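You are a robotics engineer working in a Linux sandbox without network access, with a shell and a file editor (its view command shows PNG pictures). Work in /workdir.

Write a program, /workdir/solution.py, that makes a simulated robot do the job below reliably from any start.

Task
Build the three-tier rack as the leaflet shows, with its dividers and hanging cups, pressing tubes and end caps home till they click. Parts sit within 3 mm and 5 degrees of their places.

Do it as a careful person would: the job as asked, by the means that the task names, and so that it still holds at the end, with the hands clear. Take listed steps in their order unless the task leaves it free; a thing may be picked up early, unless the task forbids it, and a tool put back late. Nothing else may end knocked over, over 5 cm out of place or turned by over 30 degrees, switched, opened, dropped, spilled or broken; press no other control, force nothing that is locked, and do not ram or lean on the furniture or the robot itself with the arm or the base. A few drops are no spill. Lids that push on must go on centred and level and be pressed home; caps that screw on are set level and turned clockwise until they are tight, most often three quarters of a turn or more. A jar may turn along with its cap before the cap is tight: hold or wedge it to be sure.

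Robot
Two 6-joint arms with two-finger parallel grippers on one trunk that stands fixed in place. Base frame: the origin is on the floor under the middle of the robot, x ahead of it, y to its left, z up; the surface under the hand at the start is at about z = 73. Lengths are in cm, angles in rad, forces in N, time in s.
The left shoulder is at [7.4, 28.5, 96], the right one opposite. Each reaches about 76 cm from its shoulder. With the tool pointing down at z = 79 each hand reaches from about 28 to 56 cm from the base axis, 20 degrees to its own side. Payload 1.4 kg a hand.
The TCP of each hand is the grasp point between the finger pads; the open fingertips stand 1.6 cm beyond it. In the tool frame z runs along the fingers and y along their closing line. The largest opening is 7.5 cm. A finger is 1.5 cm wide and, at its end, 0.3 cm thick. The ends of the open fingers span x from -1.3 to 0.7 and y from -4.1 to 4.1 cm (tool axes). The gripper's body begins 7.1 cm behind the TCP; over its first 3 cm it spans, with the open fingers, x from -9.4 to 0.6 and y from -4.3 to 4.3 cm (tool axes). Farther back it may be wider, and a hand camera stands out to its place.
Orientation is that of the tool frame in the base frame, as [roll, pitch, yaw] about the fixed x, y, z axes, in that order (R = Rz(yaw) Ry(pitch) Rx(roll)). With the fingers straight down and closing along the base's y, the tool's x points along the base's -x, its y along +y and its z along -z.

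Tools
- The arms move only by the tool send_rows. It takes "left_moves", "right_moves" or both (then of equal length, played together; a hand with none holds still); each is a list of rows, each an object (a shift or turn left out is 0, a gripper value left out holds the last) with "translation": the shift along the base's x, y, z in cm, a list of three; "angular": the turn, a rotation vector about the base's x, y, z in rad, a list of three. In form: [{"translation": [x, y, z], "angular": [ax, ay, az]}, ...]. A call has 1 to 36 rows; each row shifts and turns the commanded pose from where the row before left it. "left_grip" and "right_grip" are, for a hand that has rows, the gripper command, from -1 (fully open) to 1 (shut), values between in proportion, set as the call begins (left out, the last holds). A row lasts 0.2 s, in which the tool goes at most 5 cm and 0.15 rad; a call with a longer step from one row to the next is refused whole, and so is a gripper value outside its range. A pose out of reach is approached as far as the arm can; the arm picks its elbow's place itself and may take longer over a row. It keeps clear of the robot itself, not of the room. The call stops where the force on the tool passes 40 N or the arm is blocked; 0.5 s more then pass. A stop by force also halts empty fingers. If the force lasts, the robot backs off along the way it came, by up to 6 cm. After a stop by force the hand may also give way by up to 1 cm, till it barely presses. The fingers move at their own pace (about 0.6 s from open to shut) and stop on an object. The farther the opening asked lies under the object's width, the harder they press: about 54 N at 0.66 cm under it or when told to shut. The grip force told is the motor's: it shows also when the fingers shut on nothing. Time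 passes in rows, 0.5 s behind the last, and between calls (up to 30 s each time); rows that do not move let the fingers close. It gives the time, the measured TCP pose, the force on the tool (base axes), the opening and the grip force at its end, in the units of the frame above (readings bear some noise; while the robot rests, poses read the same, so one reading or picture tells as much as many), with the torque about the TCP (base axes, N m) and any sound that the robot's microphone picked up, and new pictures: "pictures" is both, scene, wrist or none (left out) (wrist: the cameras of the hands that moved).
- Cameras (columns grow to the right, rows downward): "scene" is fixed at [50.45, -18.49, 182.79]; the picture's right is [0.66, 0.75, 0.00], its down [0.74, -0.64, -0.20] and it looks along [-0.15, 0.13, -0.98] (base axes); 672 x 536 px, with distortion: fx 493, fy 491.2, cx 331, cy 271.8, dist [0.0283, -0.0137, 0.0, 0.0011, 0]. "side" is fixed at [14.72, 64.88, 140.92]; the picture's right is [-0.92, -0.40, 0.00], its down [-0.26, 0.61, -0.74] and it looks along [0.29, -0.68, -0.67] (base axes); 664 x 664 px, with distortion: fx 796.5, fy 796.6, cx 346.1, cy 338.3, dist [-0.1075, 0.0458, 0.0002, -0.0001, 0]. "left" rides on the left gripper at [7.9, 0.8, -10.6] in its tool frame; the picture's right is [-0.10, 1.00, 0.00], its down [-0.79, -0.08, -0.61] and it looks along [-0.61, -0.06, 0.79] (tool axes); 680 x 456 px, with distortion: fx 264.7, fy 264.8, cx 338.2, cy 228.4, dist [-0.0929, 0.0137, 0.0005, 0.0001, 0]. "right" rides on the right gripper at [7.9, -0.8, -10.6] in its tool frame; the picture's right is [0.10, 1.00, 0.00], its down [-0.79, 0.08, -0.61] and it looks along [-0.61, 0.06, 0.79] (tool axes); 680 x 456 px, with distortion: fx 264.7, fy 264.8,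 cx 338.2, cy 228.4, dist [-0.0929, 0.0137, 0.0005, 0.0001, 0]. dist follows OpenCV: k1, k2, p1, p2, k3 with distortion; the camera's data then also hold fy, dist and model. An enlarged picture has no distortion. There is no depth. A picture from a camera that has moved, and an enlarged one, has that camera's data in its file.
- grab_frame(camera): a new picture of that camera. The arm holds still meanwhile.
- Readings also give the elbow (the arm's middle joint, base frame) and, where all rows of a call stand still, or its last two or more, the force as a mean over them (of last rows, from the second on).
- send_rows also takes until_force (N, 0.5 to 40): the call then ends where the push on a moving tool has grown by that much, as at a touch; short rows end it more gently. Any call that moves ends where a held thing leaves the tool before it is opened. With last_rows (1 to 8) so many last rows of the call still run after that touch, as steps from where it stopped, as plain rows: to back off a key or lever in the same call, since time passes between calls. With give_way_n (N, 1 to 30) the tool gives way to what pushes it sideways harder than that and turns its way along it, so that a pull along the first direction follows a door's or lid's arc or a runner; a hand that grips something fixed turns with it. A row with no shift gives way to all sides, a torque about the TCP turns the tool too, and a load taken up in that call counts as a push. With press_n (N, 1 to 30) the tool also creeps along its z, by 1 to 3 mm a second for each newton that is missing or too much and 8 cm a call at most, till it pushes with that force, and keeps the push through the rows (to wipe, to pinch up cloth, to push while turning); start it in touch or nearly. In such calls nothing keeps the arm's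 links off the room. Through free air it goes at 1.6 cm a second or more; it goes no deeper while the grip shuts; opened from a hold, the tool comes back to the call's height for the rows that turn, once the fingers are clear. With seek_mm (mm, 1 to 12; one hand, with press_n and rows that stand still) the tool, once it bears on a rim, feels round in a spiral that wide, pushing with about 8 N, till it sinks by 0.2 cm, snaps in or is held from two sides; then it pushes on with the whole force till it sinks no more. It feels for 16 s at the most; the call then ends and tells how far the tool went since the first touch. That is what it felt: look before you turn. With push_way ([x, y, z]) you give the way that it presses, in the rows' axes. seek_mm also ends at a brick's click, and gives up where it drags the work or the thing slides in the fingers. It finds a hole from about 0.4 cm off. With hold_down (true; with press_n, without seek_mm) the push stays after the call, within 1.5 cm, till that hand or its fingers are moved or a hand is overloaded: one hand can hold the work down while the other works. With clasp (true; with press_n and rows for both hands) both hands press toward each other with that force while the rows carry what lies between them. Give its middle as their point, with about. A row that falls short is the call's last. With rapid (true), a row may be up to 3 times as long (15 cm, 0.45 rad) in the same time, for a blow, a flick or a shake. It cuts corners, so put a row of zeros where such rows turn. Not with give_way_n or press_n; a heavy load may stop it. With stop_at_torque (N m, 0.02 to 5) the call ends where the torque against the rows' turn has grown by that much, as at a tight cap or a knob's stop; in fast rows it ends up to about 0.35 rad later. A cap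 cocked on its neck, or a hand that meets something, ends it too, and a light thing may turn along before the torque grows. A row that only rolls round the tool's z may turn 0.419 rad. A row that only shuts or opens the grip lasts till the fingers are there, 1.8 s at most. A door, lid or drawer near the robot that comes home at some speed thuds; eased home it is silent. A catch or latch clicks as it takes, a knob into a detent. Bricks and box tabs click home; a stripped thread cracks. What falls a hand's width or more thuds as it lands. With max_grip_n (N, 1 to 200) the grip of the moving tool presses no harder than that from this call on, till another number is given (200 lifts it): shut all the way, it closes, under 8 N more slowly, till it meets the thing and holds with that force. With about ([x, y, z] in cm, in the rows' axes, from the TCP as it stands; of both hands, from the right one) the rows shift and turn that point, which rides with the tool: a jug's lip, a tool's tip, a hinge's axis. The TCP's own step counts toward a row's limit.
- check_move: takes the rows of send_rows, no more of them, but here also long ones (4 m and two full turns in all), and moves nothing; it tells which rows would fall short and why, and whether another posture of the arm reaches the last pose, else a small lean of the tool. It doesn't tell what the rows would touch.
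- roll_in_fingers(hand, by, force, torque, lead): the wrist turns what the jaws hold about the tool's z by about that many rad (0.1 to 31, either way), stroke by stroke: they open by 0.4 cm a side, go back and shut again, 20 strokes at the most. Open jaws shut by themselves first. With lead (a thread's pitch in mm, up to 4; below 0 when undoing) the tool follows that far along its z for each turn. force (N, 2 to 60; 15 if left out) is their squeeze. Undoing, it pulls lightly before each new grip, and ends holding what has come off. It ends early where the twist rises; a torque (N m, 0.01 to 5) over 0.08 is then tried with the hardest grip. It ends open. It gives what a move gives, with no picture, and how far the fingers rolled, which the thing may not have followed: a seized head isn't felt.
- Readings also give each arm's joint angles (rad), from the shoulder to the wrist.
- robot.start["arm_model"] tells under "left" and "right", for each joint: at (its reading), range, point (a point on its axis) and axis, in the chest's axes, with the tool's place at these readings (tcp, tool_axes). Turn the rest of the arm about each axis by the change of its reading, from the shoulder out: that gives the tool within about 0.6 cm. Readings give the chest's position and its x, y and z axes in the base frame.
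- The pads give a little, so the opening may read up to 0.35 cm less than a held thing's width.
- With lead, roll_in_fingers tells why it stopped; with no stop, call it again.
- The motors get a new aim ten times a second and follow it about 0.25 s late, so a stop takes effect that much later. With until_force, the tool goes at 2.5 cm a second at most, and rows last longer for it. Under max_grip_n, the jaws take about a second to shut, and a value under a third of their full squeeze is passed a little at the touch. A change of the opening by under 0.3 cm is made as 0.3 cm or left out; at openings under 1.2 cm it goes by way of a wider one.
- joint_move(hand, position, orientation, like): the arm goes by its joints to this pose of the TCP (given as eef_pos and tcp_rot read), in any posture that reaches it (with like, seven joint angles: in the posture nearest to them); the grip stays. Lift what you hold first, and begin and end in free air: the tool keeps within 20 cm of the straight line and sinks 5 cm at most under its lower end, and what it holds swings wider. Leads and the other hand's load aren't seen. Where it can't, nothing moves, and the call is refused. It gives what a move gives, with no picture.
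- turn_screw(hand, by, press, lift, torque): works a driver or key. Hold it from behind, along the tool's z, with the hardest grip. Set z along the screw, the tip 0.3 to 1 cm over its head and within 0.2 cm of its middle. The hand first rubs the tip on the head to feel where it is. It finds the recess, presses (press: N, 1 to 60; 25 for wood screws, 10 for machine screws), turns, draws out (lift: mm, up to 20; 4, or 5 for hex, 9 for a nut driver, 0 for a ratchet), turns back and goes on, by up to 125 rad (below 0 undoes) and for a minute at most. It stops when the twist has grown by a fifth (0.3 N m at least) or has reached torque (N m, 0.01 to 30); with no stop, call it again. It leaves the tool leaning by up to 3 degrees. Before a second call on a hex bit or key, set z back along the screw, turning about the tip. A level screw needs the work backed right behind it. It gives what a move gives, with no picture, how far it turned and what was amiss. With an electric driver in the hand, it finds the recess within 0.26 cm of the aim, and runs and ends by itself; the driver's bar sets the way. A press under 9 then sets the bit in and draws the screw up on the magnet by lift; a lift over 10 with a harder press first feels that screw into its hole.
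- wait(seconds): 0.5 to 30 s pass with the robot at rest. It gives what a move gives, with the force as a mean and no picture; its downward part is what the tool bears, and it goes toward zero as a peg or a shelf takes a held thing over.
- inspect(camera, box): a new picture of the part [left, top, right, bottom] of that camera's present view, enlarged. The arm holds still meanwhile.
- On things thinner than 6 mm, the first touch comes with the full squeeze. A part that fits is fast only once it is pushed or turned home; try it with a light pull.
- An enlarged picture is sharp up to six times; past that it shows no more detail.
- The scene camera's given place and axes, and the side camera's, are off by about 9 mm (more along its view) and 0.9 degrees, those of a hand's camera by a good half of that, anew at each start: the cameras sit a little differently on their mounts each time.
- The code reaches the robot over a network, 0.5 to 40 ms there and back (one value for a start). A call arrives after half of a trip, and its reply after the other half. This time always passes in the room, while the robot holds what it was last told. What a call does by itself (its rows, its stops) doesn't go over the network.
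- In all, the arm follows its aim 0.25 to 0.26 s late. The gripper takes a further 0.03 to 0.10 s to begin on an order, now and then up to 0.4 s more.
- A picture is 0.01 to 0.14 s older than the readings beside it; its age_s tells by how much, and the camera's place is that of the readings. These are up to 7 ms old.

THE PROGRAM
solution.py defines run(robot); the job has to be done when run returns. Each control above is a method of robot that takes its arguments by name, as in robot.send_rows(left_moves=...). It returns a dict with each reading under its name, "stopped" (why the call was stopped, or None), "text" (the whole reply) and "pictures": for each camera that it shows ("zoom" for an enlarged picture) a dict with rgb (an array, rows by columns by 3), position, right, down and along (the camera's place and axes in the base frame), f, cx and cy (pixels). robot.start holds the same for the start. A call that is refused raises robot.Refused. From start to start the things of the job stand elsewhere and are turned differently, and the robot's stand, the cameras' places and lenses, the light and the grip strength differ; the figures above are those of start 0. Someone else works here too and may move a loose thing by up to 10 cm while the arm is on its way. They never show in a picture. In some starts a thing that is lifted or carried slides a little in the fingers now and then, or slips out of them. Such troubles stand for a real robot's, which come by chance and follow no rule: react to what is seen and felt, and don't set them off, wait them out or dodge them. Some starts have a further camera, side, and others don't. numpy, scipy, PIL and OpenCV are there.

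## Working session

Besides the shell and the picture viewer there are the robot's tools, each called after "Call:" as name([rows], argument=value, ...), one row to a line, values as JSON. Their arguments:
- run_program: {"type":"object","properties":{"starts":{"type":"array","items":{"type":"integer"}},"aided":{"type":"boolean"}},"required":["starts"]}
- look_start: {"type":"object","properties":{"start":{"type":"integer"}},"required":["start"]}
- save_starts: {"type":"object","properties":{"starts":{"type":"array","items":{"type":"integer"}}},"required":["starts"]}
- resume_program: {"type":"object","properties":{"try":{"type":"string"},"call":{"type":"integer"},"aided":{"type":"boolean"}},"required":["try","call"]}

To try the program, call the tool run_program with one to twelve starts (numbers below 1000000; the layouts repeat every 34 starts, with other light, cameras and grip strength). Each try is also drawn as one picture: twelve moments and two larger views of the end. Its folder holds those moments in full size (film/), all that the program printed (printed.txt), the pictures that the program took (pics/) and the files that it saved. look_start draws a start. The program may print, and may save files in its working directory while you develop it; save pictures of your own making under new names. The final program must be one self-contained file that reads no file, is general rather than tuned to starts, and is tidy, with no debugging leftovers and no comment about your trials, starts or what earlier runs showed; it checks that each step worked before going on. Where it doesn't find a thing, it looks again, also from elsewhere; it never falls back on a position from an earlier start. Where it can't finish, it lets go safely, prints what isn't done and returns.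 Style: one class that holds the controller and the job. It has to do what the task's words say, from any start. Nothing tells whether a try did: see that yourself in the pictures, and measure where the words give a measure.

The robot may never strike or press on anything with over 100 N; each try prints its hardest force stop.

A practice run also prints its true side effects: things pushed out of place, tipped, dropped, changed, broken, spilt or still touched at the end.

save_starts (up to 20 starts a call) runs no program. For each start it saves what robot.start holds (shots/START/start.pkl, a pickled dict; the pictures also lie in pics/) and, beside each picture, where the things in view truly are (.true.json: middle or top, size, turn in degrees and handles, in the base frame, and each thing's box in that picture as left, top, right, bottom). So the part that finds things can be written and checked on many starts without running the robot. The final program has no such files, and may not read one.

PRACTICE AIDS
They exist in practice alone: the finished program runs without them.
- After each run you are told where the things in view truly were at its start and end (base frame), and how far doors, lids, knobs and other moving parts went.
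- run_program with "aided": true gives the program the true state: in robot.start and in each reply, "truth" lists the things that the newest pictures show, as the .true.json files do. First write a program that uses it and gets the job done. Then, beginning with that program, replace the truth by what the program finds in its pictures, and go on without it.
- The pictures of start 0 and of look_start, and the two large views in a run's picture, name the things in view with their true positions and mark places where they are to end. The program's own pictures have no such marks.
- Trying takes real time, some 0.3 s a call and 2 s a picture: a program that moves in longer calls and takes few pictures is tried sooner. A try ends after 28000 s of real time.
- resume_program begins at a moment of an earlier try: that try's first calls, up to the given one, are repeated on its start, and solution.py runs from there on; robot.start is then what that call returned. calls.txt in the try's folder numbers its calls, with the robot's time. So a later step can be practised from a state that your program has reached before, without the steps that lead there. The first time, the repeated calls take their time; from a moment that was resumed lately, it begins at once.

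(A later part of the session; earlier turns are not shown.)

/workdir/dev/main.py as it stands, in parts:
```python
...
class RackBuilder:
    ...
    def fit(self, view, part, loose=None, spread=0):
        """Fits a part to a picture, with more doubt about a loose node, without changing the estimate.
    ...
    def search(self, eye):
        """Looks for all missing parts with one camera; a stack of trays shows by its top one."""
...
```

View /workdir/dev/g.png

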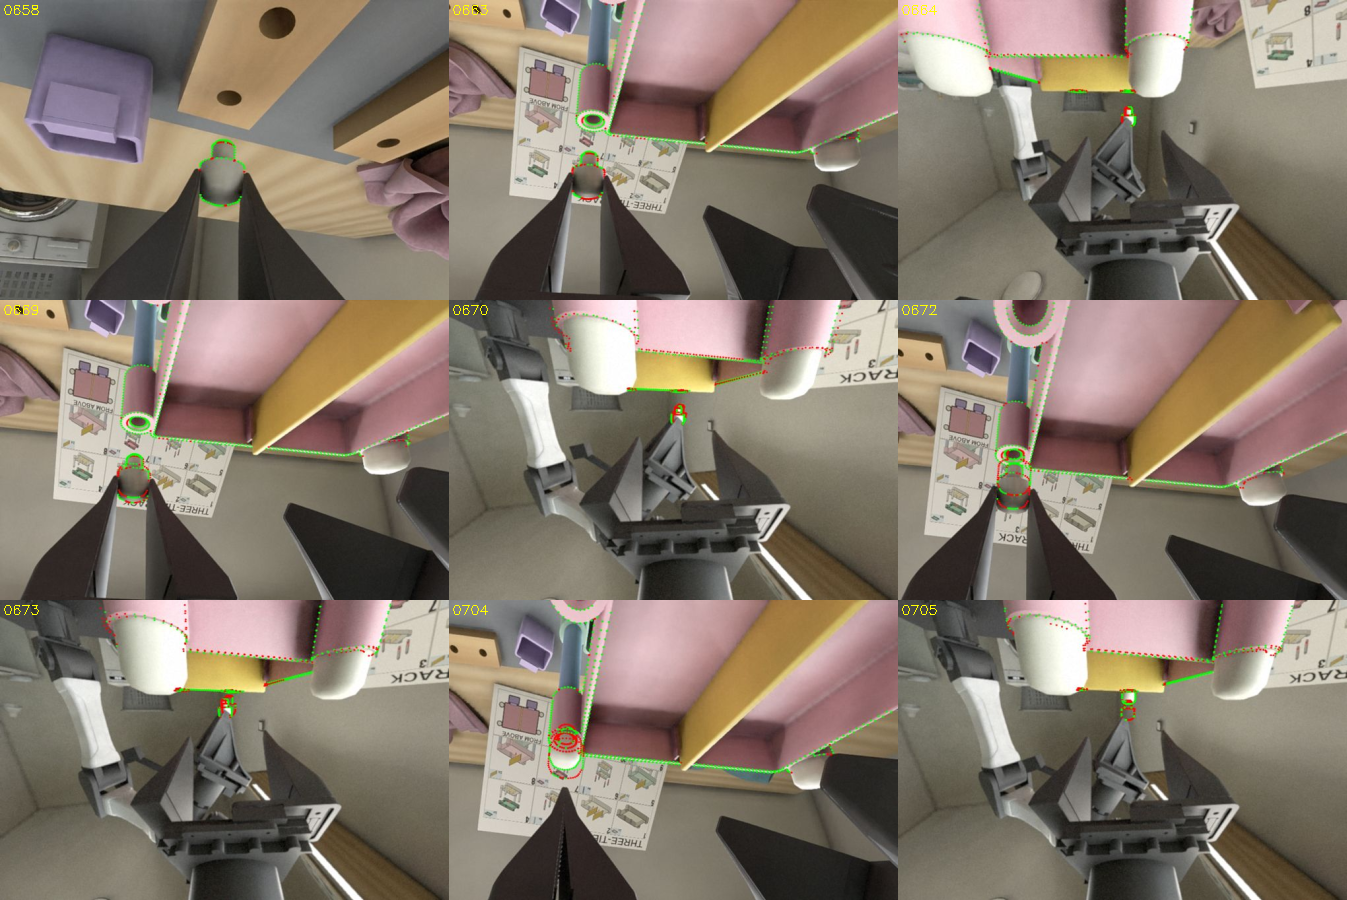

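```bash
cd /workdir && cat > dev/v2.py <<'EOF'
import re,glob,sys,numpy as np
P=re.compile(r'\s*(\d+)\s+\d+\s+fit(W?) (\w+) (.+?) n (\d+) q ([\d.]+) s ([\d.]+) blur ([\d.]+) \[(.*)\]')
for d in sorted(glob.glob('runs/02[1345]_*')):
    L=[]; held=None
    for l in open(d+'/log.txt'):
        if 'INSERT' in l: held=re.search('INSERT (.+?) (left|right)',l).groups()
        if 'PICK' in l: held=None
        m=P.match(l)
        if m: L.append((int(m[1]),m[2],m[3],m[4],int(m[5]),float(m[6]),float(m[7]),np.array(m[9].split(),float),held))
    for i in range(1,len(L)):
        a,b=L[i-1],L[i]
        if b[1] and not a[1] and a[0]==b[0] and a[3]==b[3] and b[8] and b[8][0]==b[3] and b[5]>.6:
            bt=min(b[5],b[5]*b[4]/a[4])-a[5]
            if bt>(.08 if a[6]<4 else -.02) and np.linalg.norm((a[7]-b[7])[:3])>.15:
                nx=[c for c in L[i+1:i+16] if c[3]==b[3] and not c[1] and c[2]!=b[2]][:1]
                print(d[5:].replace('_start','/'),a[0],b[3][:7],'own' if b[2]==b[8][1] else 'obs','q %.2f>%.2f s %.1f>%.1f'%(a[5],b[5],a[6],b[6]),np.round(b[7][[0,1,2,4]],2),'other:',*['%.2f'%c[5] for c in nx])
EOF
python3 dev/v2.py; grep -n snap runs/025_start114/log.txt | grep push | tail -2 | cut -c1-100
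```

```text
021/12 419 blue tu own q 0.76>0.85 s 0.7>0.9 [-0.01 -0.04  0.03 -0.03] other: 0.82
021/13 175 divider obs q 0.49>0.87 s 0.4>2.3 [-0.73 -0.2  -0.04  0.13] other:
021/13 368 divider obs q 0.66>0.85 s 0.5>2.3 [-0.5  -0.11  0.01  0.13] other:
021/13 391 blue tu obs q 0.47>0.76 s 1.6>0.9 [-0.05 -0.31 -0.4  -0.  ] other: 0.78
021/13 564 divider obs q 0.58>0.77 s 0.9>1.0 [-0.46  0.11 -0.12  0.04] other:
021/20 764 cup own q 0.78>0.87 s 0.7>1.0 [-0.02  0.35 -0.12 -0.  ] other: 0.64
021/20 765 cup obs q 0.64>0.88 s 0.6>1.1 [ 0.01 -0.38  0.1   0.  ] other: 0.87
021/20 779 cup obs q 0.73>0.86 s 1.1>1.1 [-0.63  0.2  -0.11  0.  ] other: 0.87
021/21 94 divider obs q 0.74>0.90 s 1.0>0.5 [-0.14 -0.1  -0.02 -0.  ] other: 0.78
021/21 152 white t own q 0.64>0.74 s 0.9>0.5 [ 0.06 -0.03 -0.18  0.01] other: 0.76
021/21 522 cap own q 0.51>0.68 s 0.5>1.1 [-0.6  -0.01 -0.16 -0.03] other: 0.57
021/21 525 cap own q 0.47>0.74 s 0.9>1.5 [0.73 0.01 0.01 0.06] other: 0.72
021/21 682 cup obs q 0.70>0.81 s 1.8>0.4 [-0.07 -0.03  0.11 -0.  ] other:
021/24 492 blue tu own q 0.63>0.74 s 1.2>0.6 [ 0.11 -0.02 -0.05  0.  ] other: 0.93
021/25 460 blue tu own q 0.73>0.81 s 2.1>1.0 [ 0.15  0.05 -0.08 -0.  ] other: 0.85
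021/25 463 blue tu own q 0.68>0.77 s 1.1>1.0 [-0.53  0.01 -0.16  0.1 ] other: 0.85
021/25 582 divider obs q 0.77>0.88 s 0.8>1.5 [ 0.29 -0.15  0.05 -0.09] other:
021/25 600 cap own q 0.61>0.70 s 0.8>1.2 [ 0.41  0.04 -0.17  0.05] other: 0.76
021/30 206 white t own q 0.62>0.72 s 0.5>0.6 [-0.41  0.02 -0.14  0.04] other: 0.59
021/30 207 white t obs q 0.59>0.76 s 1.9>1.4 [ 0.72 -0.99 -0.43 -0.04] other: 0.61
021/30 258 white t own q 0.63>0.74 s 1.1>0.4 [ 0.16  0.   -0.19  0.01] other: 0.82
021/30 670 cap obs q 0.10>0.63 s 0.5>1.0 [ 0.48  0.25 -0.07 -0.06] other: 0.72
021/31 390 blue tu obs q 0.69>0.77 s 2.6>1.2 [ 0.2   0.61 -0.51  0.  ] other: 0.83
021/31 732 cup obs q 0.56>0.77 s 0.9>1.5 [ 0.31 -0.24  0.35 -0.07] other:
021/33 518 pink tr obs q 0.75>0.88 s 1.8>1.1 [-0.07 -0.32  0.08  0.  ] other: 0.70
021/8 631 cap obs q 0.51>0.64 s 1.3>0.7 [-0.23 -0.38  0.1   0.  ] other: 0.67
023/68 143 divider obs q 0.71>0.89 s 0.2>1.9 [-0.02 -0.12  0.11  0.11] other: 0.93
023/68 220 white t obs q 0.75>0.88 s 2.0>1.2 [ 0.13  0.23 -0.73  0.02] other: 0.91
023/68 469 divider obs q 0.67>0.91 s 0.8>2.4 [-0.39 -0.17  0.06  0.14] other:
023/68 658 divider obs q 0.72>0.90 s 0.3>2.0 [-0.49 -0.3   0.    0.11] other:
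023/70 268 white t obs q 0.69>0.78 s 0.9>1.9 [ 0.08  0.45 -0.78  0.  ] other: 0.82
023/70 308 white t obs q 0.49>0.65 s 1.2>2.9 [ 0.21 -1.11 -1.39  0.09] other: 0.80
023/70 310 white t own q 0.51>0.78 s 2.3>3.2 [-0.46 -0.    1.81 -0.02] other: 0.85
023/70 314 white t obs q 0.69>0.78 s 0.3>0.9 [0.04 0.02 0.19 0.04] other: 0.70
023/71 318 green t obs q 0.66>0.75 s 1.4>1.6 [ 0.12 -0.17 -0.01 -0.  ] other: 0.68
023/72 107 divider obs q 0.78>0.91 s 0.9>2.0 [-0.21 -0.2   0.08  0.12] other: 0.91
023/73 212 white t obs q 0.60>0.69 s 1.0>0.8 [ 0.28 -0.57  0.49  0.01] other: 0.87
023/74 245 white t own q 0.64>0.77 s 1.3>0.9 [-0.    0.04  0.12  0.01] other: 0.88
023/75 154 divider obs q 0.71>0.86 s 0.8>1.9 [-0.08  0.07  0.16  0.12] other:
023/75 204 white t obs q 0.69>0.85 s 1.9>1.6 [-0.08  1.26 -1.27  0.02] other: 0.80
023/75 207 white t obs q 0.47>0.77 s 1.9>2.1 [-0.28  0.84 -1.67  0.02] other: 0.81
023/75 209 white t own q 0.43>0.75 s 3.7>2.0 [-0.11  0.01  1.2  -0.02] other: 0.80
023/75 333 green t obs q 0.76>0.89 s 2.1>0.3 [-0.06  0.08  0.13  0.  ] other: 0.81
023/75 556 divider obs q 0.75>0.88 s 0.7>1.4 [0.18 0.07 0.11 0.08] other:
023/77 184 white t obs q 0.71>0.85 s 1.1>1.4 [-0.04  1.53 -0.9   0.01] other: 0.74
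023/78 120 divider obs q 0.63>0.86 s 0.9>1.8 [-0.23 -0.11  0.06  0.11] other: 0.91
023/78 286 green t obs q 0.56>0.88 s 2.4>1.4 [ 0.15  0.11  0.18 -0.  ] other: 0.77
023/78 471 pink tr own q 0.37>0.68 s 2.6>2.2 [-0.52  0.02 -0.98  0.2 ] other: 0.67
023/79 723 cup obs q 0.65>0.82 s 1.7>1.0 [-0.2  -0.44  0.12 -0.  ] other: 0.65
023/83 167 white t own q 0.54>0.74 s 1.8>2.1 [-0.05  0.09  0.11  0.06] other: 0.84
023/83 251 white t own q 0.50>0.61 s 1.3>0.9 [-0.54  0.02 -0.09  0.07] other: 0.90
023/83 563 divider own q 0.86>0.95 s 0.5>0.7 [ 0.09 -0.25  0.16 -0.03] other: 0.90
024/112 125 divider obs q 0.71>0.85 s 0.6>1.9 [-0.35  0.03  0.03  0.11] other: 0.93
024/112 559 divider obs q 0.71>0.88 s 0.8>2.0 [ 0.76 -0.06  0.33  0.08] other:
024/112 838 cup obs q 0.22>0.66 s 2.0>3.3 [ 0.    0.11  1.7  -0.08] other: 0.21
024/112 840 cup own q 0.21>0.67 s 1.3>2.8 [-0.13  0.01 -1.5   0.05] other: 0.80
024/84 336 green t obs q 0.64>0.74 s 0.7>1.2 [ 0.    0.13  0.11 -0.01] other: 0.63
024/84 380 divider obs q 0.84>0.92 s 0.9>0.3 [ 0.06 -0.11  0.06  0.  ] other:
024/84 708 cup own q 0.44>0.93 s 0.8>0.8 [ 0.03  0.   -0.14 -0.  ] other: 0.76
024/85 278 white t own q 0.52>0.66 s 1.4>1.2 [-1.07  0.18  0.13  0.  ] other: 0.91
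024/85 279 white t obs q 0.42>0.89 s 0.3>1.9 [0.09 0.28 0.78 0.09] other: 0.72
024/86 170 white t obs q 0.61>0.70 s 0.8>1.1 [-0.29  0.78 -0.69 -0.01] other: 0.75
024/86 307 green t obs q 0.66>0.77 s 1.3>1.5 [ 0.13 -0.33 -0.06 -0.  ] other: 0.75
024/86 545 divider obs q 0.73>0.84 s 0.6>1.0 [ 0.36  0.11 -0.06 -0.05] other:
024/87 95 divider obs q 0.75>0.91 s 1.3>0.5 [ 0.11 -0.15  0.08 -0.  ] other: 0.88
024/87 106 divider obs q 0.78>0.88 s 0.7>1.9 [-0.16 -0.13  0.07  0.11] other: 0.98
024/87 343 blue tu obs q 0.66>0.81 s 1.3>1.3 [ 0.35 -0.94 -0.27 -0.02] other: 0.86
024/87 484 pink tr obs q 0.71>0.79 s 1.4>0.6 [-0.16 -0.18  0.14  0.01] other: 0.74
024/91 177 white t obs q 0.63>0.89 s 0.3>2.1 [-0.61  1.56 -1.34  0.02] other: 0.52
024/91 411 blue tu own q 0.75>0.84 s 0.4>1.2 [-0.43 -0.03 -0.13  0.08] other: 0.88
024/91 747 cup obs q 0.69>0.77 s 0.5>1.2 [-0.42  0.36 -0.1   0.01] other: 0.60
024/96 120 divider obs q 0.80>0.89 s 0.6>1.0 [0.23 0.05 0.09 0.05] other: 0.96
024/97 175 white t obs q 0.77>0.86 s 1.3>0.5 [ 0.33 -0.28 -0.06 -0.01] other: 0.76
024/97 540 divider own q 0.63>0.83 s 0.8>0.6 [-0.21  0.02  0.1   0.  ] other: 0.85
024/97 541 divider obs q 0.85>0.93 s 0.7>1.8 [-0.35 -0.2   0.04  0.1 ] other:
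024/97 709 cup obs q 0.75>0.85 s 1.4>0.8 [ 0.24 -0.06  0.02  0.  ] other: 0.80
025/103 394 blue tu obs q 0.76>0.85 s 0.9>0.3 [ 0.02 -0.13 -0.04  0.  ] other: 0.87
025/103 424 blue tu own q 0.66>0.76 s 0.7>0.9 [-0.52  0.   -0.06  0.08] other: 0.61
025/103 425 blue tu obs q 0.60>0.72 s 1.9>0.9 [ 0.54 -0.01  0.04 -0.09] other: 0.94
025/103 484 pink tr own q 0.61>0.83 s 1.2>0.8 [ 0.12 -0.03 -0.22 -0.04] other: 0.90
025/110 297 green t obs q 0.73>0.88 s 1.6>1.4 [ 0.07  0.2   0.13 -0.01] other: 0.67
025/110 499 pink tr obs q 0.69>0.83 s 1.4>1.1 [-0.1  -0.56  0.01 -0.  ] other: 0.83
025/110 667 cap obs q 0.48>0.67 s 1.1>1.5 [-0.32  0.08 -0.01  0.16] other: 0.40
025/110 748 cup obs q 0.67>0.85 s 1.0>0.6 [-0.08 -0.08  0.09  0.01] other: 0.72
025/114 411 blue tu obs q 0.44>0.66 s 2.6>0.9 [-0.03 -0.33 -0.31  0.  ] other: 0.80
025/114 446 blue tu obs q 0.55>0.75 s 2.1>0.8 [ 0.03 -0.04 -0.41  0.  ] other: 0.84
025/114 448 blue tu own q 0.55>0.65 s 2.2>1.5 [-0.94 -0.    0.45  0.12] other: 0.90
025/114 449 blue tu obs q 0.32>0.82 s 2.2>1.2 [ 0.76 -0.14  0.13 -0.12] other: 0.93
025/114 605 cap own q 0.58>0.66 s 0.3>1.6 [ 0.82 -0.01 -0.25  0.02] other: 0.66
025/114 669 cap own q 0.56>0.69 s 0.3>2.1 [ 1.1   0.02 -0.63 -0.12] other: 0.22
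025/114 705 cap obs q 0.22>0.87 s 0.3>4.1 [ 0.06  0.1  -2.44  0.04] other: 0.05
025/114 708 cap obs q 0.09>0.87 s 0.4>2.8 [-0.09 -0.01 -1.47  0.03] other: 0.07
025/114 711 cap obs q 0.08>0.85 s 0.2>3.0 [ 0.08  0.2  -1.5   0.  ] other: 0.12
025/114 714 cap obs q 0.16>0.87 s 0.5>3.9 [ 0.2   0.25 -1.94  0.  ] other: 0.04
025/115 144 divider obs q 0.76>0.86 s 1.3>0.9 [0.17 0.07 0.   0.04] other: 0.98
025/115 177 divider obs q 0.51>0.90 s 0.6>2.4 [-0.36 -0.08  0.06  0.14] other:
025/115 418 blue tu obs q 0.51>0.75 s 2.3>0.7 [-0.06 -0.19 -0.33  0.  ] other: 0.79
025/115 421 blue tu obs q 0.72>0.84 s 0.7>0.4 [-0.1  -0.24  0.14 -0.  ] other: 0.90
025/122 177 divider obs q 0.75>0.87 s 0.6>2.0 [-0.23 -0.06  0.06  0.12] other:
025/123 209 white t obs q 0.66>0.77 s 2.1>1.1 [ 0.2  -0.76 -0.37  0.  ] other: 0.88
025/123 379 divider obs q 0.76>0.86 s 1.1>0.7 [ 0.16 -0.28  0.16  0.  ] other:
025/123 652 cap obs q 0.48>0.66 s 1.9>0.5 [-0.04  0.07  0.22 -0.01] other: 0.66
025/123 748 cup obs q 0.60>0.75 s 1.1>1.1 [ 0.14 -0.26  0.1  -0.01] other: 0.60
025/126 187 white t obs q 0.68>0.88 s 0.8>1.4 [-0.42  1.13 -0.85  0.01] other: 0.63
025/126 254 white t obs q 0.69>0.80 s 0.4>0.9 [-0.51  0.62 -0.44  0.03] other: 0.57
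025/126 288 white t own q 0.43>0.72 s 1.1>1.2 [-0.55  0.05  0.04  0.04] other: 0.90
025/126 612 cap own q 0.57>0.65 s 0.9>1.4 [-0.95 -0.04  0.04  0.05] other: 0.71
025/126 720 cup obs q 0.71>0.84 s 1.1>1.2 [ 0.17 -0.46  0.04 -0.  ] other: 0.83
025/126 735 cup obs q 0.65>0.77 s 1.9>0.5 [-0.08  0.2   0.13  0.  ] other: 0.92
025/126 807 cup obs q 0.67>0.78 s 0.8>1.0 [-0.23  0.16  0.19  0.  ] other: 0.48
025/127 147 divider obs q 0.76>0.88 s 0.4>0.8 [ 0.23 -0.03  0.13  0.  ] other: 0.82
025/127 260 white t own q 0.66>0.80 s 1.2>1.3 [-0.57  0.05  0.16  0.05] other: 0.83
025/129 346 divider obs q 0.60>0.82 s 0.8>1.5 [-0.41 -0.28 -0.03  0.08] other:
025/132 369 blue tu obs q 0.50>0.70 s 2.1>0.9 [-0.01 -0.06 -0.45  0.  ] other: 0.68
025/132 690 cap obs q 0.51>0.72 s 1.5>0.6 [ 0.14  0.31 -0.1  -0.01] other: 0.80
025/135 334 green t obs q 0.75>0.86 s 1.7>0.3 [ 0.1  -0.03  0.09 -0.  ] other: 0.79
025/135 714 cup obs q 0.56>0.69 s 1.5>1.1 [-0.24  0.2   0.08 -0.04] other: 0.61
025/135 814 cup obs q 0.73>0.87 s 1.0>0.9 [-0.03 -0.03  0.05  0.01] other: 0.81
953: 617   863   push 10.5 at [-0.122 -0.105 -0.418] z 103.041 F [-1. -3.  7.] {'heard': 'snap'}
991: 645   907   push 10.5 at [ 0.069 -0.049 -0.347] z 103.406 F [ 0.  2. 13.] {'heard': 'snap'}
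```

```bash
cd /workdir && grep -E "locate cap|unpack|SURVEY|TROUBLE|PICK cap|PICK cup" runs/025_start133/log.txt | cut -c1-150 | head -48; grep -E "locate cap|SURVEY|TROUBLE" runs/025_start123/log.txt | cut -c1-150 | head -20
```

```text
  16     8 unpack {'white tube': array([0.795, 0.712, 0.685, 0.686]), 'blue tube': array([0.095, 0.094, 0.037, 0.033]), 'cap': array([-0.244, -0.178, 
  18     8 unpack {'white tube': array([0., 0., 0., 0.]), 'blue tube': array([-0.389, -0.301, -0.343, -0.346]), 'cap': array([-0.494,  0.344,  0.402, 
  21     8 unpack {'white tube': array([0., 0., 0., 0.]), 'blue tube': array([0.789, 0.799, 0.801, 1.044]), 'cap': array([-0.142, -0.078, -0.192, -0.1
  23     8 unpack {'divider': array([1.037, 1.055, 0.871, 0.671])}
  24     8 locate cap [26.098 36.827 74.64 ] 0.092 -0.425 [-0.343 -0.343 -0.333 -0.404]
  25     8 locate cap [20.501 37.269 74.64 ] 0.257 -0.5 [-0.243 -0.364 -0.308 -0.261]
  26     8 locate cap [20.928 40.866 74.64 ] 0.0 -0.658 [-0.757 -0.698 -0.623 -0.722]
  27     8 locate cap [17.367 -7.509 74.64 ] 0.248 -0.779 [-0.6   -0.546 -0.526 -0.65 ]
  28     8 locate cap [ 17.34  -11.109  74.64 ] 0.186 -0.688 [-0.568 -0.501 -0.534 -0.646]
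  29     8 locate cap [ 17.313 -14.708  74.64 ] 0.152 -0.719 [-0.628 -0.582 -0.593 -0.557]
  48    48 unpack {'cap': array([-0.493,  0.419])}
  49    48 locate cap [25.594 38.811 74.586] 0.102 -0.583 [-0.557 -0.475 -0.506 -0.544]
  50    48 locate cap [19.994 38.409 74.586] 0.167 -0.553 [-0.401 -0.505 -0.45  -0.381]
  55    53 unpack {'cap': array([-0.478])}
  56    53 locate cap [53.986 -5.596 74.587] 0.186 -0.009 [ 0.166  0.178  0.067 -0.005]
  57    53 locate cap [53.985 -8.796 74.587] 0.217 -0.924 [-0.633 -0.569 -0.524 -0.6  ]
  58    53 locate cap [ 43.574 -45.993  74.587] 0.773 -0.903 [-0.095 -0.458 -0.609 -0.43 ]
  63    57 unpack {'cap': array([0.])}
  68    60 unpack {'cap': array([-0.364])}
  73    63 unpack {'cap': array([-0.453])}
  78    67 unpack {'cap': array([0.])}
  82    70 locate cap [25.054 37.156 74.551] 0.152 -0.962 [-0.814 -0.71  -0.861 -0.9  ]
  83    70 locate cap [19.853 37.549 74.551] 0.196 -0.99 [-0.876 -0.831 -0.794 -0.802]
  88    74 unpack {'cap': array([-0.395])}
  93    76 unpack {'cap': array([0.])}
  93    76 SURVEY missing ['cap']
  93    76 TROUBLE no grasp takes the cup to its place
 100    88 unpack {'cap': array([-0.436])}
 101    88 locate cap [25.312 38.804 74.574] 0.095 -0.583 [-0.523 -0.483 -0.542 -0.526]
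 102    88 locate cap [19.712 38.785 74.574] 0.226 -0.64 [-0.414 -0.496 -0.732 -0.457]
 107    93 unpack {'cap': array([-0.495])}
 108    93 locate cap [53.454 -5.909 74.571] 0.182 -0.781 [-0.567 -0.59  -0.578 -0.738]
 109    93 locate cap [ 53.472 -11.509  74.571] 0.162 -0.206 [-0.066 -0.044 -0.185 -0.205]
 110    93 locate cap [ 53.082 -14.71   74.571] 0.063 -0.694 [-0.498 -0.616 -0.618 -0.665]
 115    97 unpack {'cap': array([-0.418])}
 120   101 unpack {'cap': array([0.])}
 125   105 unpack {'cap': array([-0.321])}
 132   113 locate cap [24.922 37.615 74.512] 0.088 -0.971 [-0.85  -0.792 -0.906 -0.887]
 133   113 locate cap [19.72  38.001 74.512] 0.194 -0.93 [-0.736 -0.779 -0.804 -0.794]
 134   113 locate cap [28.922 37.626 74.512] 0.192 -0.98 [-0.886 -0.916 -0.731 -0.806]
 135   113 locate cap [33.323 37.238 74.512] 0.234 -0.985 [-0.683 -0.759 -0.799 -0.656]
 140   118 unpack {'cap': array([-0.392])}
 145   120 unpack {'cap': array([-0.497])}
 145   120 PICK cup left [50.555  7.393 78.35 ] z [ 0.066 -0.161 -0.985] strain 0.0 cost 2.13 w 0.25 to [49.799  7.52  73.461  0.     0.    -1.4  ]
 163   141 PICK cup right [ 22.082 -17.191  77.824] z [ 0.014  0.173 -0.985] strain 0.0 cost 0.704 w 0.25 to [ 49.141 -16.109  73.521   0.      0.    
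 632   785 PICK cap right [ 40.429 -28.026  76.865] z [ 0.364  0.671 -0.646] strain 0.0 cost 1.678 w 2.1 to [ 38.193   8.243 101.574   0.002   0.011  
 663   832 PICK cap right [ 40.42  -31.526  76.944] z [ 0.458 -0.445 -0.77 ] strain 0.0 cost 1.373 w 2.1 to [ 30.203   8.107 101.64    0.004   0.011  
 691   867 PICK cap right [ 40.791 -35.965  76.926] z [ 0.173 -0.618 -0.767] strain 0.0 cost 1.225 w 2.1 to [ 38.307  -9.862 101.512   0.002   0.012  
  22    11 locate cap [ 42.289 -36.345  74.611] 0.82 -0.512 [ 0.3   -0.088  0.011  0.308]
  43    56 locate cap [ 41.415 -35.749  74.614] 0.827 -0.313 [0.515 0.168 0.112 0.518]
  44    56 locate cap [17.904 -9.161 74.614] 0.372 -0.92 [-0.52  -0.556 -0.595 -0.694]
  45    56 locate cap [17.797 10.043 74.614] 0.17 -0.802 [-0.671 -0.794 -0.716 -0.629]
  46    56 locate cap [17.892  6.444 74.614] 0.246 -0.634 [-0.387 -0.392 -0.72  -0.659]
  47    56 locate cap [17.671 14.842 74.614] 0.192 -0.799 [-0.783 -0.693 -0.592 -0.679]
  53    63 locate cap [53.367 -4.654 74.602] 0.253 -0.407 [-0.119 -0.236 -0.173 -0.162]
  54    63 locate cap [ 41.761 -35.762  74.602] 0.798 -0.586 [ 0.232  0.214 -0.295  0.204]
  70    72 locate cap [ 42.102 -36.542  74.582] 0.794 -0.594 [-0.286 -0.186  0.2   -0.366]
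  89    87 locate cap [ 20.682 -43.468  74.551] 0.298 -0.607 [-0.295 -0.385 -0.336 -0.372]
  89    87 SURVEY missing ['cap']
 665   926 TROUBLE no cap is to be found
 673   939 locate cap [25.738 47.404 74.44 ] 0.147 -0.262 [-0.15  -0.149 -0.114 -0.133]
 674   939 locate cap [ 40.782 -35.821  74.44 ] 0.784 -0.024 [0.76  0.353 0.397 0.367]
```

```bash
cd /workdir && wc -l dev/src/*.py && cat dev/src/f_find.py
```

```text
  259 dev/src/a_geom.py
  251 dev/src/b_vis.py
   93 dev/src/c_arm.py
  106 dev/src/d_parts.py
  446 dev/src/e_core.py
  182 dev/src/f_find.py
  447 dev/src/g_job.py
 1784 total

    # ------------------------------------------------------------ finding things

    def from_above(self, view, image, points):
        """An image's values at points of the base frame, and zero where they are out of view."""
        X = apply(inv(self.where(view.eye)), points)
        u = project(view, X)
        return sample(image, u) * ((u > 0) & (u < view.size) & (abs(X[..., :2]) < 1.5 * X[..., 2:])).all(-1)

    def find_mat(self):
        """Finds the grey mat on the wood, and fences off the leaflet behind it and the basket beside it."""
        view = self.picture(self.scene)
        wood = np.clip(tints(view) @ np.float32((2, -2, 0)), 0, 1)
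        points = raster(45, 75, TABLE, 0.5) + (45, 0, 0)
        score, yaw = patches(-self.from_above(view, wood, points), 4 * np.array(MAT), np.arange(-14, 15, 2) * DEG, 4)
        best = np.unravel_index(score.argmax(), score.shape)
        self.put(self.table, None, pose(points[best], yaw[best] * UP), (20, 20, 0.2, 0, 0, 0.3))
        self.update(self.relative(self.table, self.scene)[1], np.diag((10, 10, 0, 0, 0, 1e4)), np.zeros(6), 0)
        self.fences = [fence(pose((MAT[0] + 0.5, 0, 0), (0, 30 * DEG, 0)), (0, -70, 0), (20, 70, 31)),
                       fence(np.eye(4), (-16, MAT[1] + 4, 0), (34, 90, 10))]

    def overview(self, eye):
        """A whole picture, with the mat's grey in it and the pixels that known things take up."""
        view = self.picture(eye)
        view.taken = cv2.dilate(silhouette(view, self.blockers(eye)).astype(np.uint8), None) > 0
        points = apply(self.where(self.table), raster(*MAT, step=1))
        free = self.from_above(view, np.float32(~view.taken), points) > 0.5
        if free.sum() > 100:
            seen = sample(tints(view), project(view, apply(inv(self.where(eye)), points)))[free]
            eye.grey = np.median(seen[norm(seen[:, :2], axis=1) <= np.median(norm(seen[:, :2], axis=1))], 0)
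        return view

    def sightings(self, view, part, rest):
        """The likeliest places for a part, from patches of its colour that nothing known explains."""
        taken = view.taken | silhouette(view, self.blockers(view.eye))
        box = apply(rest, part.shape.box)
        rim = -1.5 if "wood" in part.tint else 8
        points = raster(*np.add(MAT, rim), box[:, 2].mean())
        points = apply(self.where(self.table), points[points[:, 0, 0] < MAT[0]])
        seen = self.from_above(view, likeness(view, part.tint) * ~taken, points)
        sides = np.ptp(box, axis=0)[:2] / 0.4
        score = patches(seen, sides, np.arange(0, 180, 10) * DEG, 4)[0]
        peaks = (score > 0.12) & (score == cv2.dilate(score, np.ones((int(2 * sides.min()),) * 2)))
        return points[peaks][np.argsort(-score[peaks])[:6]]

    def cover(self, view, part, T):
        """How many more pixels of its colour than of others a part covers at pose T, and out of how many."""
        odds = likeness(view, part.tint)[silhouette(view, [(T, part.shape.solids)])]
        return (2 * odds - 1).sum(), max(len(odds), 1)

    def locate(self, part, root, rest, eye, spot):
        """Looks for a part near a spot, turned any way; root is what stands on the mat and carries it."""
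        radius = norm(np.ptp(part.shape.box, axis=0)) / 2
        view = self.picture(eye, spot + corners([-radius - 1.5] * 2 + [-2], [radius + 1.5] * 2 + [2]))
        if view is None:
            return False
        back, mat, last = inv(self.where(eye)), self.where(self.table), root.local
        offsets = radius * raster(0.4, 0.4, step=0.05).reshape(-1, 3)
        shrink = int(np.clip(0.035 * radius * view.f[0] / apply(back, spot)[2], 2, 8))
        guesses = []
        for yaw in np.arange(-90, 90 if len(part.turns) == 2 else 270, 10) * DEG + np.arctan2(*last[1::-1, 0]):
            T = mat @ pose(turn=yaw * UP) @ rest
            T = shifted(T, (spot - apply(T, part.shape.centre)) * (1, 1, 0))
            line = outline(view, back @ T, part.shape.edges, T[2, :3], [(back @ T, part.shape.solids)])
            if len(line.points) > 25:
                pick = slice(None, None, len(line.points) // 150 + 1)
                points = apply(back, apply(T, line.points[pick]) + offsets[:, None])
                scores = edge_score(view, shrink, points, line, pick)
                guesses.append((scores.max(), yaw, shifted(T, offsets[scores.argmax()])))
        fits, yaws, carry = [], [], self.relative(root, part)[0]
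        for _, yaw, T in sorted(guesses, key=lambda guess: -guess[0]):
            if len(yaws) < 4 and all(np.cos(yaw - other) < 0.95 for other in yaws):
                yaws.append(yaw)
                self.put(root, self.table, inv(mat) @ T @ carry, GUESSED)
                fit = self.fit(view, part)
                fits += [(fit, root.local, *self.cover(view, part, fit.T))] if fit else []
        root.local = last
        if not fits:
            return False
        most = max(area for *_, area in fits)
        fit, local, surplus, area = max(fits, key=lambda entry: entry[0].quality + entry[2] / most)
        self.note("locate", part.name, spot, fit.quality, float(surplus / area), np.array([f[0].quality + f[2] / most for f in fits]))
        middle = apply(mat @ local @ inv(carry), part.shape.centre[None])
        room, = clearance(middle, [(self.where(other), other.shape) for other in self.parts])
        if fit.quality < 0.5 or surplus < -0.2 * area or room < 0.1:
            return False
        self.put(root, self.table, local, GUESSED)
        self.update(fit.H, fit.info, fit.pull, fit.floor)
        return True

    def unpack(self, holder, eye):
        """Finds which kind of part a holder carries, and in which of its places; tells whether it has any."""
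        slots = np.array([slot for slot in holder.slots if not self.occupant(holder, slot)])
        wanted = {name: [part for part in self.missing if part.name == name] for name in holder.carries}
        if len(slots) == 0 or not any(wanted.values()):
            return False
        view = self.picture(eye, apply(self.where(holder), corners((-6, -10, 0), (6, 10, 13))))
        scores = {name: np.zeros(len(slots)) for name in wanted}
        for (name, parts), (k, slot) in product(wanted.items(), enumerate(slots)):
            if parts and view:
                self.put(parts[0], holder, slot, IN_HOLDER)
                fit = self.fit(view, parts[0])
                scores[name][k] = fit.quality + np.divide(*self.cover(view, parts[0], fit.T)) / 2 if fit else 0
        self.note("unpack", scores)
        name = max(scores, key=lambda name: np.clip(scores[name] - 0.35, 0, None).sum())
        for part, slot in zip(wanted[name], slots[scores[name] > 0.35]):
            self.put(part, holder, slot, IN_HOLDER)
            self.found(part)
            holder.carries = [name]
        return len(self.family(holder)) > 1

    def occupant(self, base, seat):
        """The part that is known to be in a seat of the base, if any."""
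        parts = [part for part in self.parts if part.parent is base and norm(gap(seat, part.local)[0]) < 1]
        return parts[0] if parts else None

    def family(self, root):
        """A part and all that it carries."""
        return [root] + [member for part in self.parts if part.parent is root for member in self.family(part)]

    def root(self, part):
        """What stands on the mat and carries a part."""
        return part if part.parent is self.table else self.root(part.parent)

    def found(self, part):
        self.missing.remove(part)
        self.parts += [part] + part.cargo

    def lose(self, part):
        """Counts a part as missing, along with what it carries."""
        self.attach(part, self.table)
        part.cargo = self.family(part)[1:]
        self.parts = [other for other in self.parts if other not in [part] + part.cargo]
        self.missing.append(part)

    def search(self, eye):
        """Looks for all missing parts with one camera; a stack of trays shows by its top one."""
        view = self.overview(eye)
        for holder in self.named("holder") + self.named("divider holder"):
            if any(part.name in holder.carries for part in self.missing) and self.look(eye, holder)[0]:
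                self.unpack(holder, eye)
        for name in self.kit:
            for root in [part for part in self.missing if part.name == name]:
                part = ([root] + [other for other in root.cargo if other.name.endswith("tray")])[-1]
                rest = root.rest @ self.relative(part, root)[0]
                for spot in self.sightings(view, part, rest):
                    if self.locate(part, root, rest, eye, spot):
                        self.found(root)
                        if root.cargo or not name.endswith("holder") or self.unpack(root, eye):
                            break
                        self.lose(root)
                else:
                    break

    def search_everywhere(self):
        """Looks for the missing parts from above, and then with the hands' cameras."""
        if self.missing:
            for arm in self.arms:
                self.park(arm)
            self.search(self.scene)
        for y, x in product((-32, -12, 32, 12), (6, -6)):
            arm = self.arms[y < 0]
            if self.missing and arm.load is None:
                self.grip(arm, OPEN)
                if self.watch(arm, apply(self.where(self.table), raster(9, 11, 1, 3).reshape(-1, 3) + (x, y, 0))):
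                    self.search(arm.eye)

    def survey(self):
        """Finds the mat and the parts, and how each hand's camera sits, from views of the trays."""
        seen = [self.see_fingers(arm) for arm in self.arms]
        for arm in self.arms[::-1]:
            self.park(arm)
        self.find_mat()
        self.search(self.scene)
        for arm, known in zip(self.arms, seen):
            trays = [part for part in self.parts if part.name.endswith("tray")]
            for tray in sorted(trays, key=lambda tray: -arm.side * self.where(tray)[1, 3])[:2]:
                self.watch(arm, apply(self.where(tray), tray.skin[::20]))
                known = known or self.see_fingers(arm)
                self.look(arm.eye, tray, margin=4)
            self.park(arm)
        self.search_everywhere()
```

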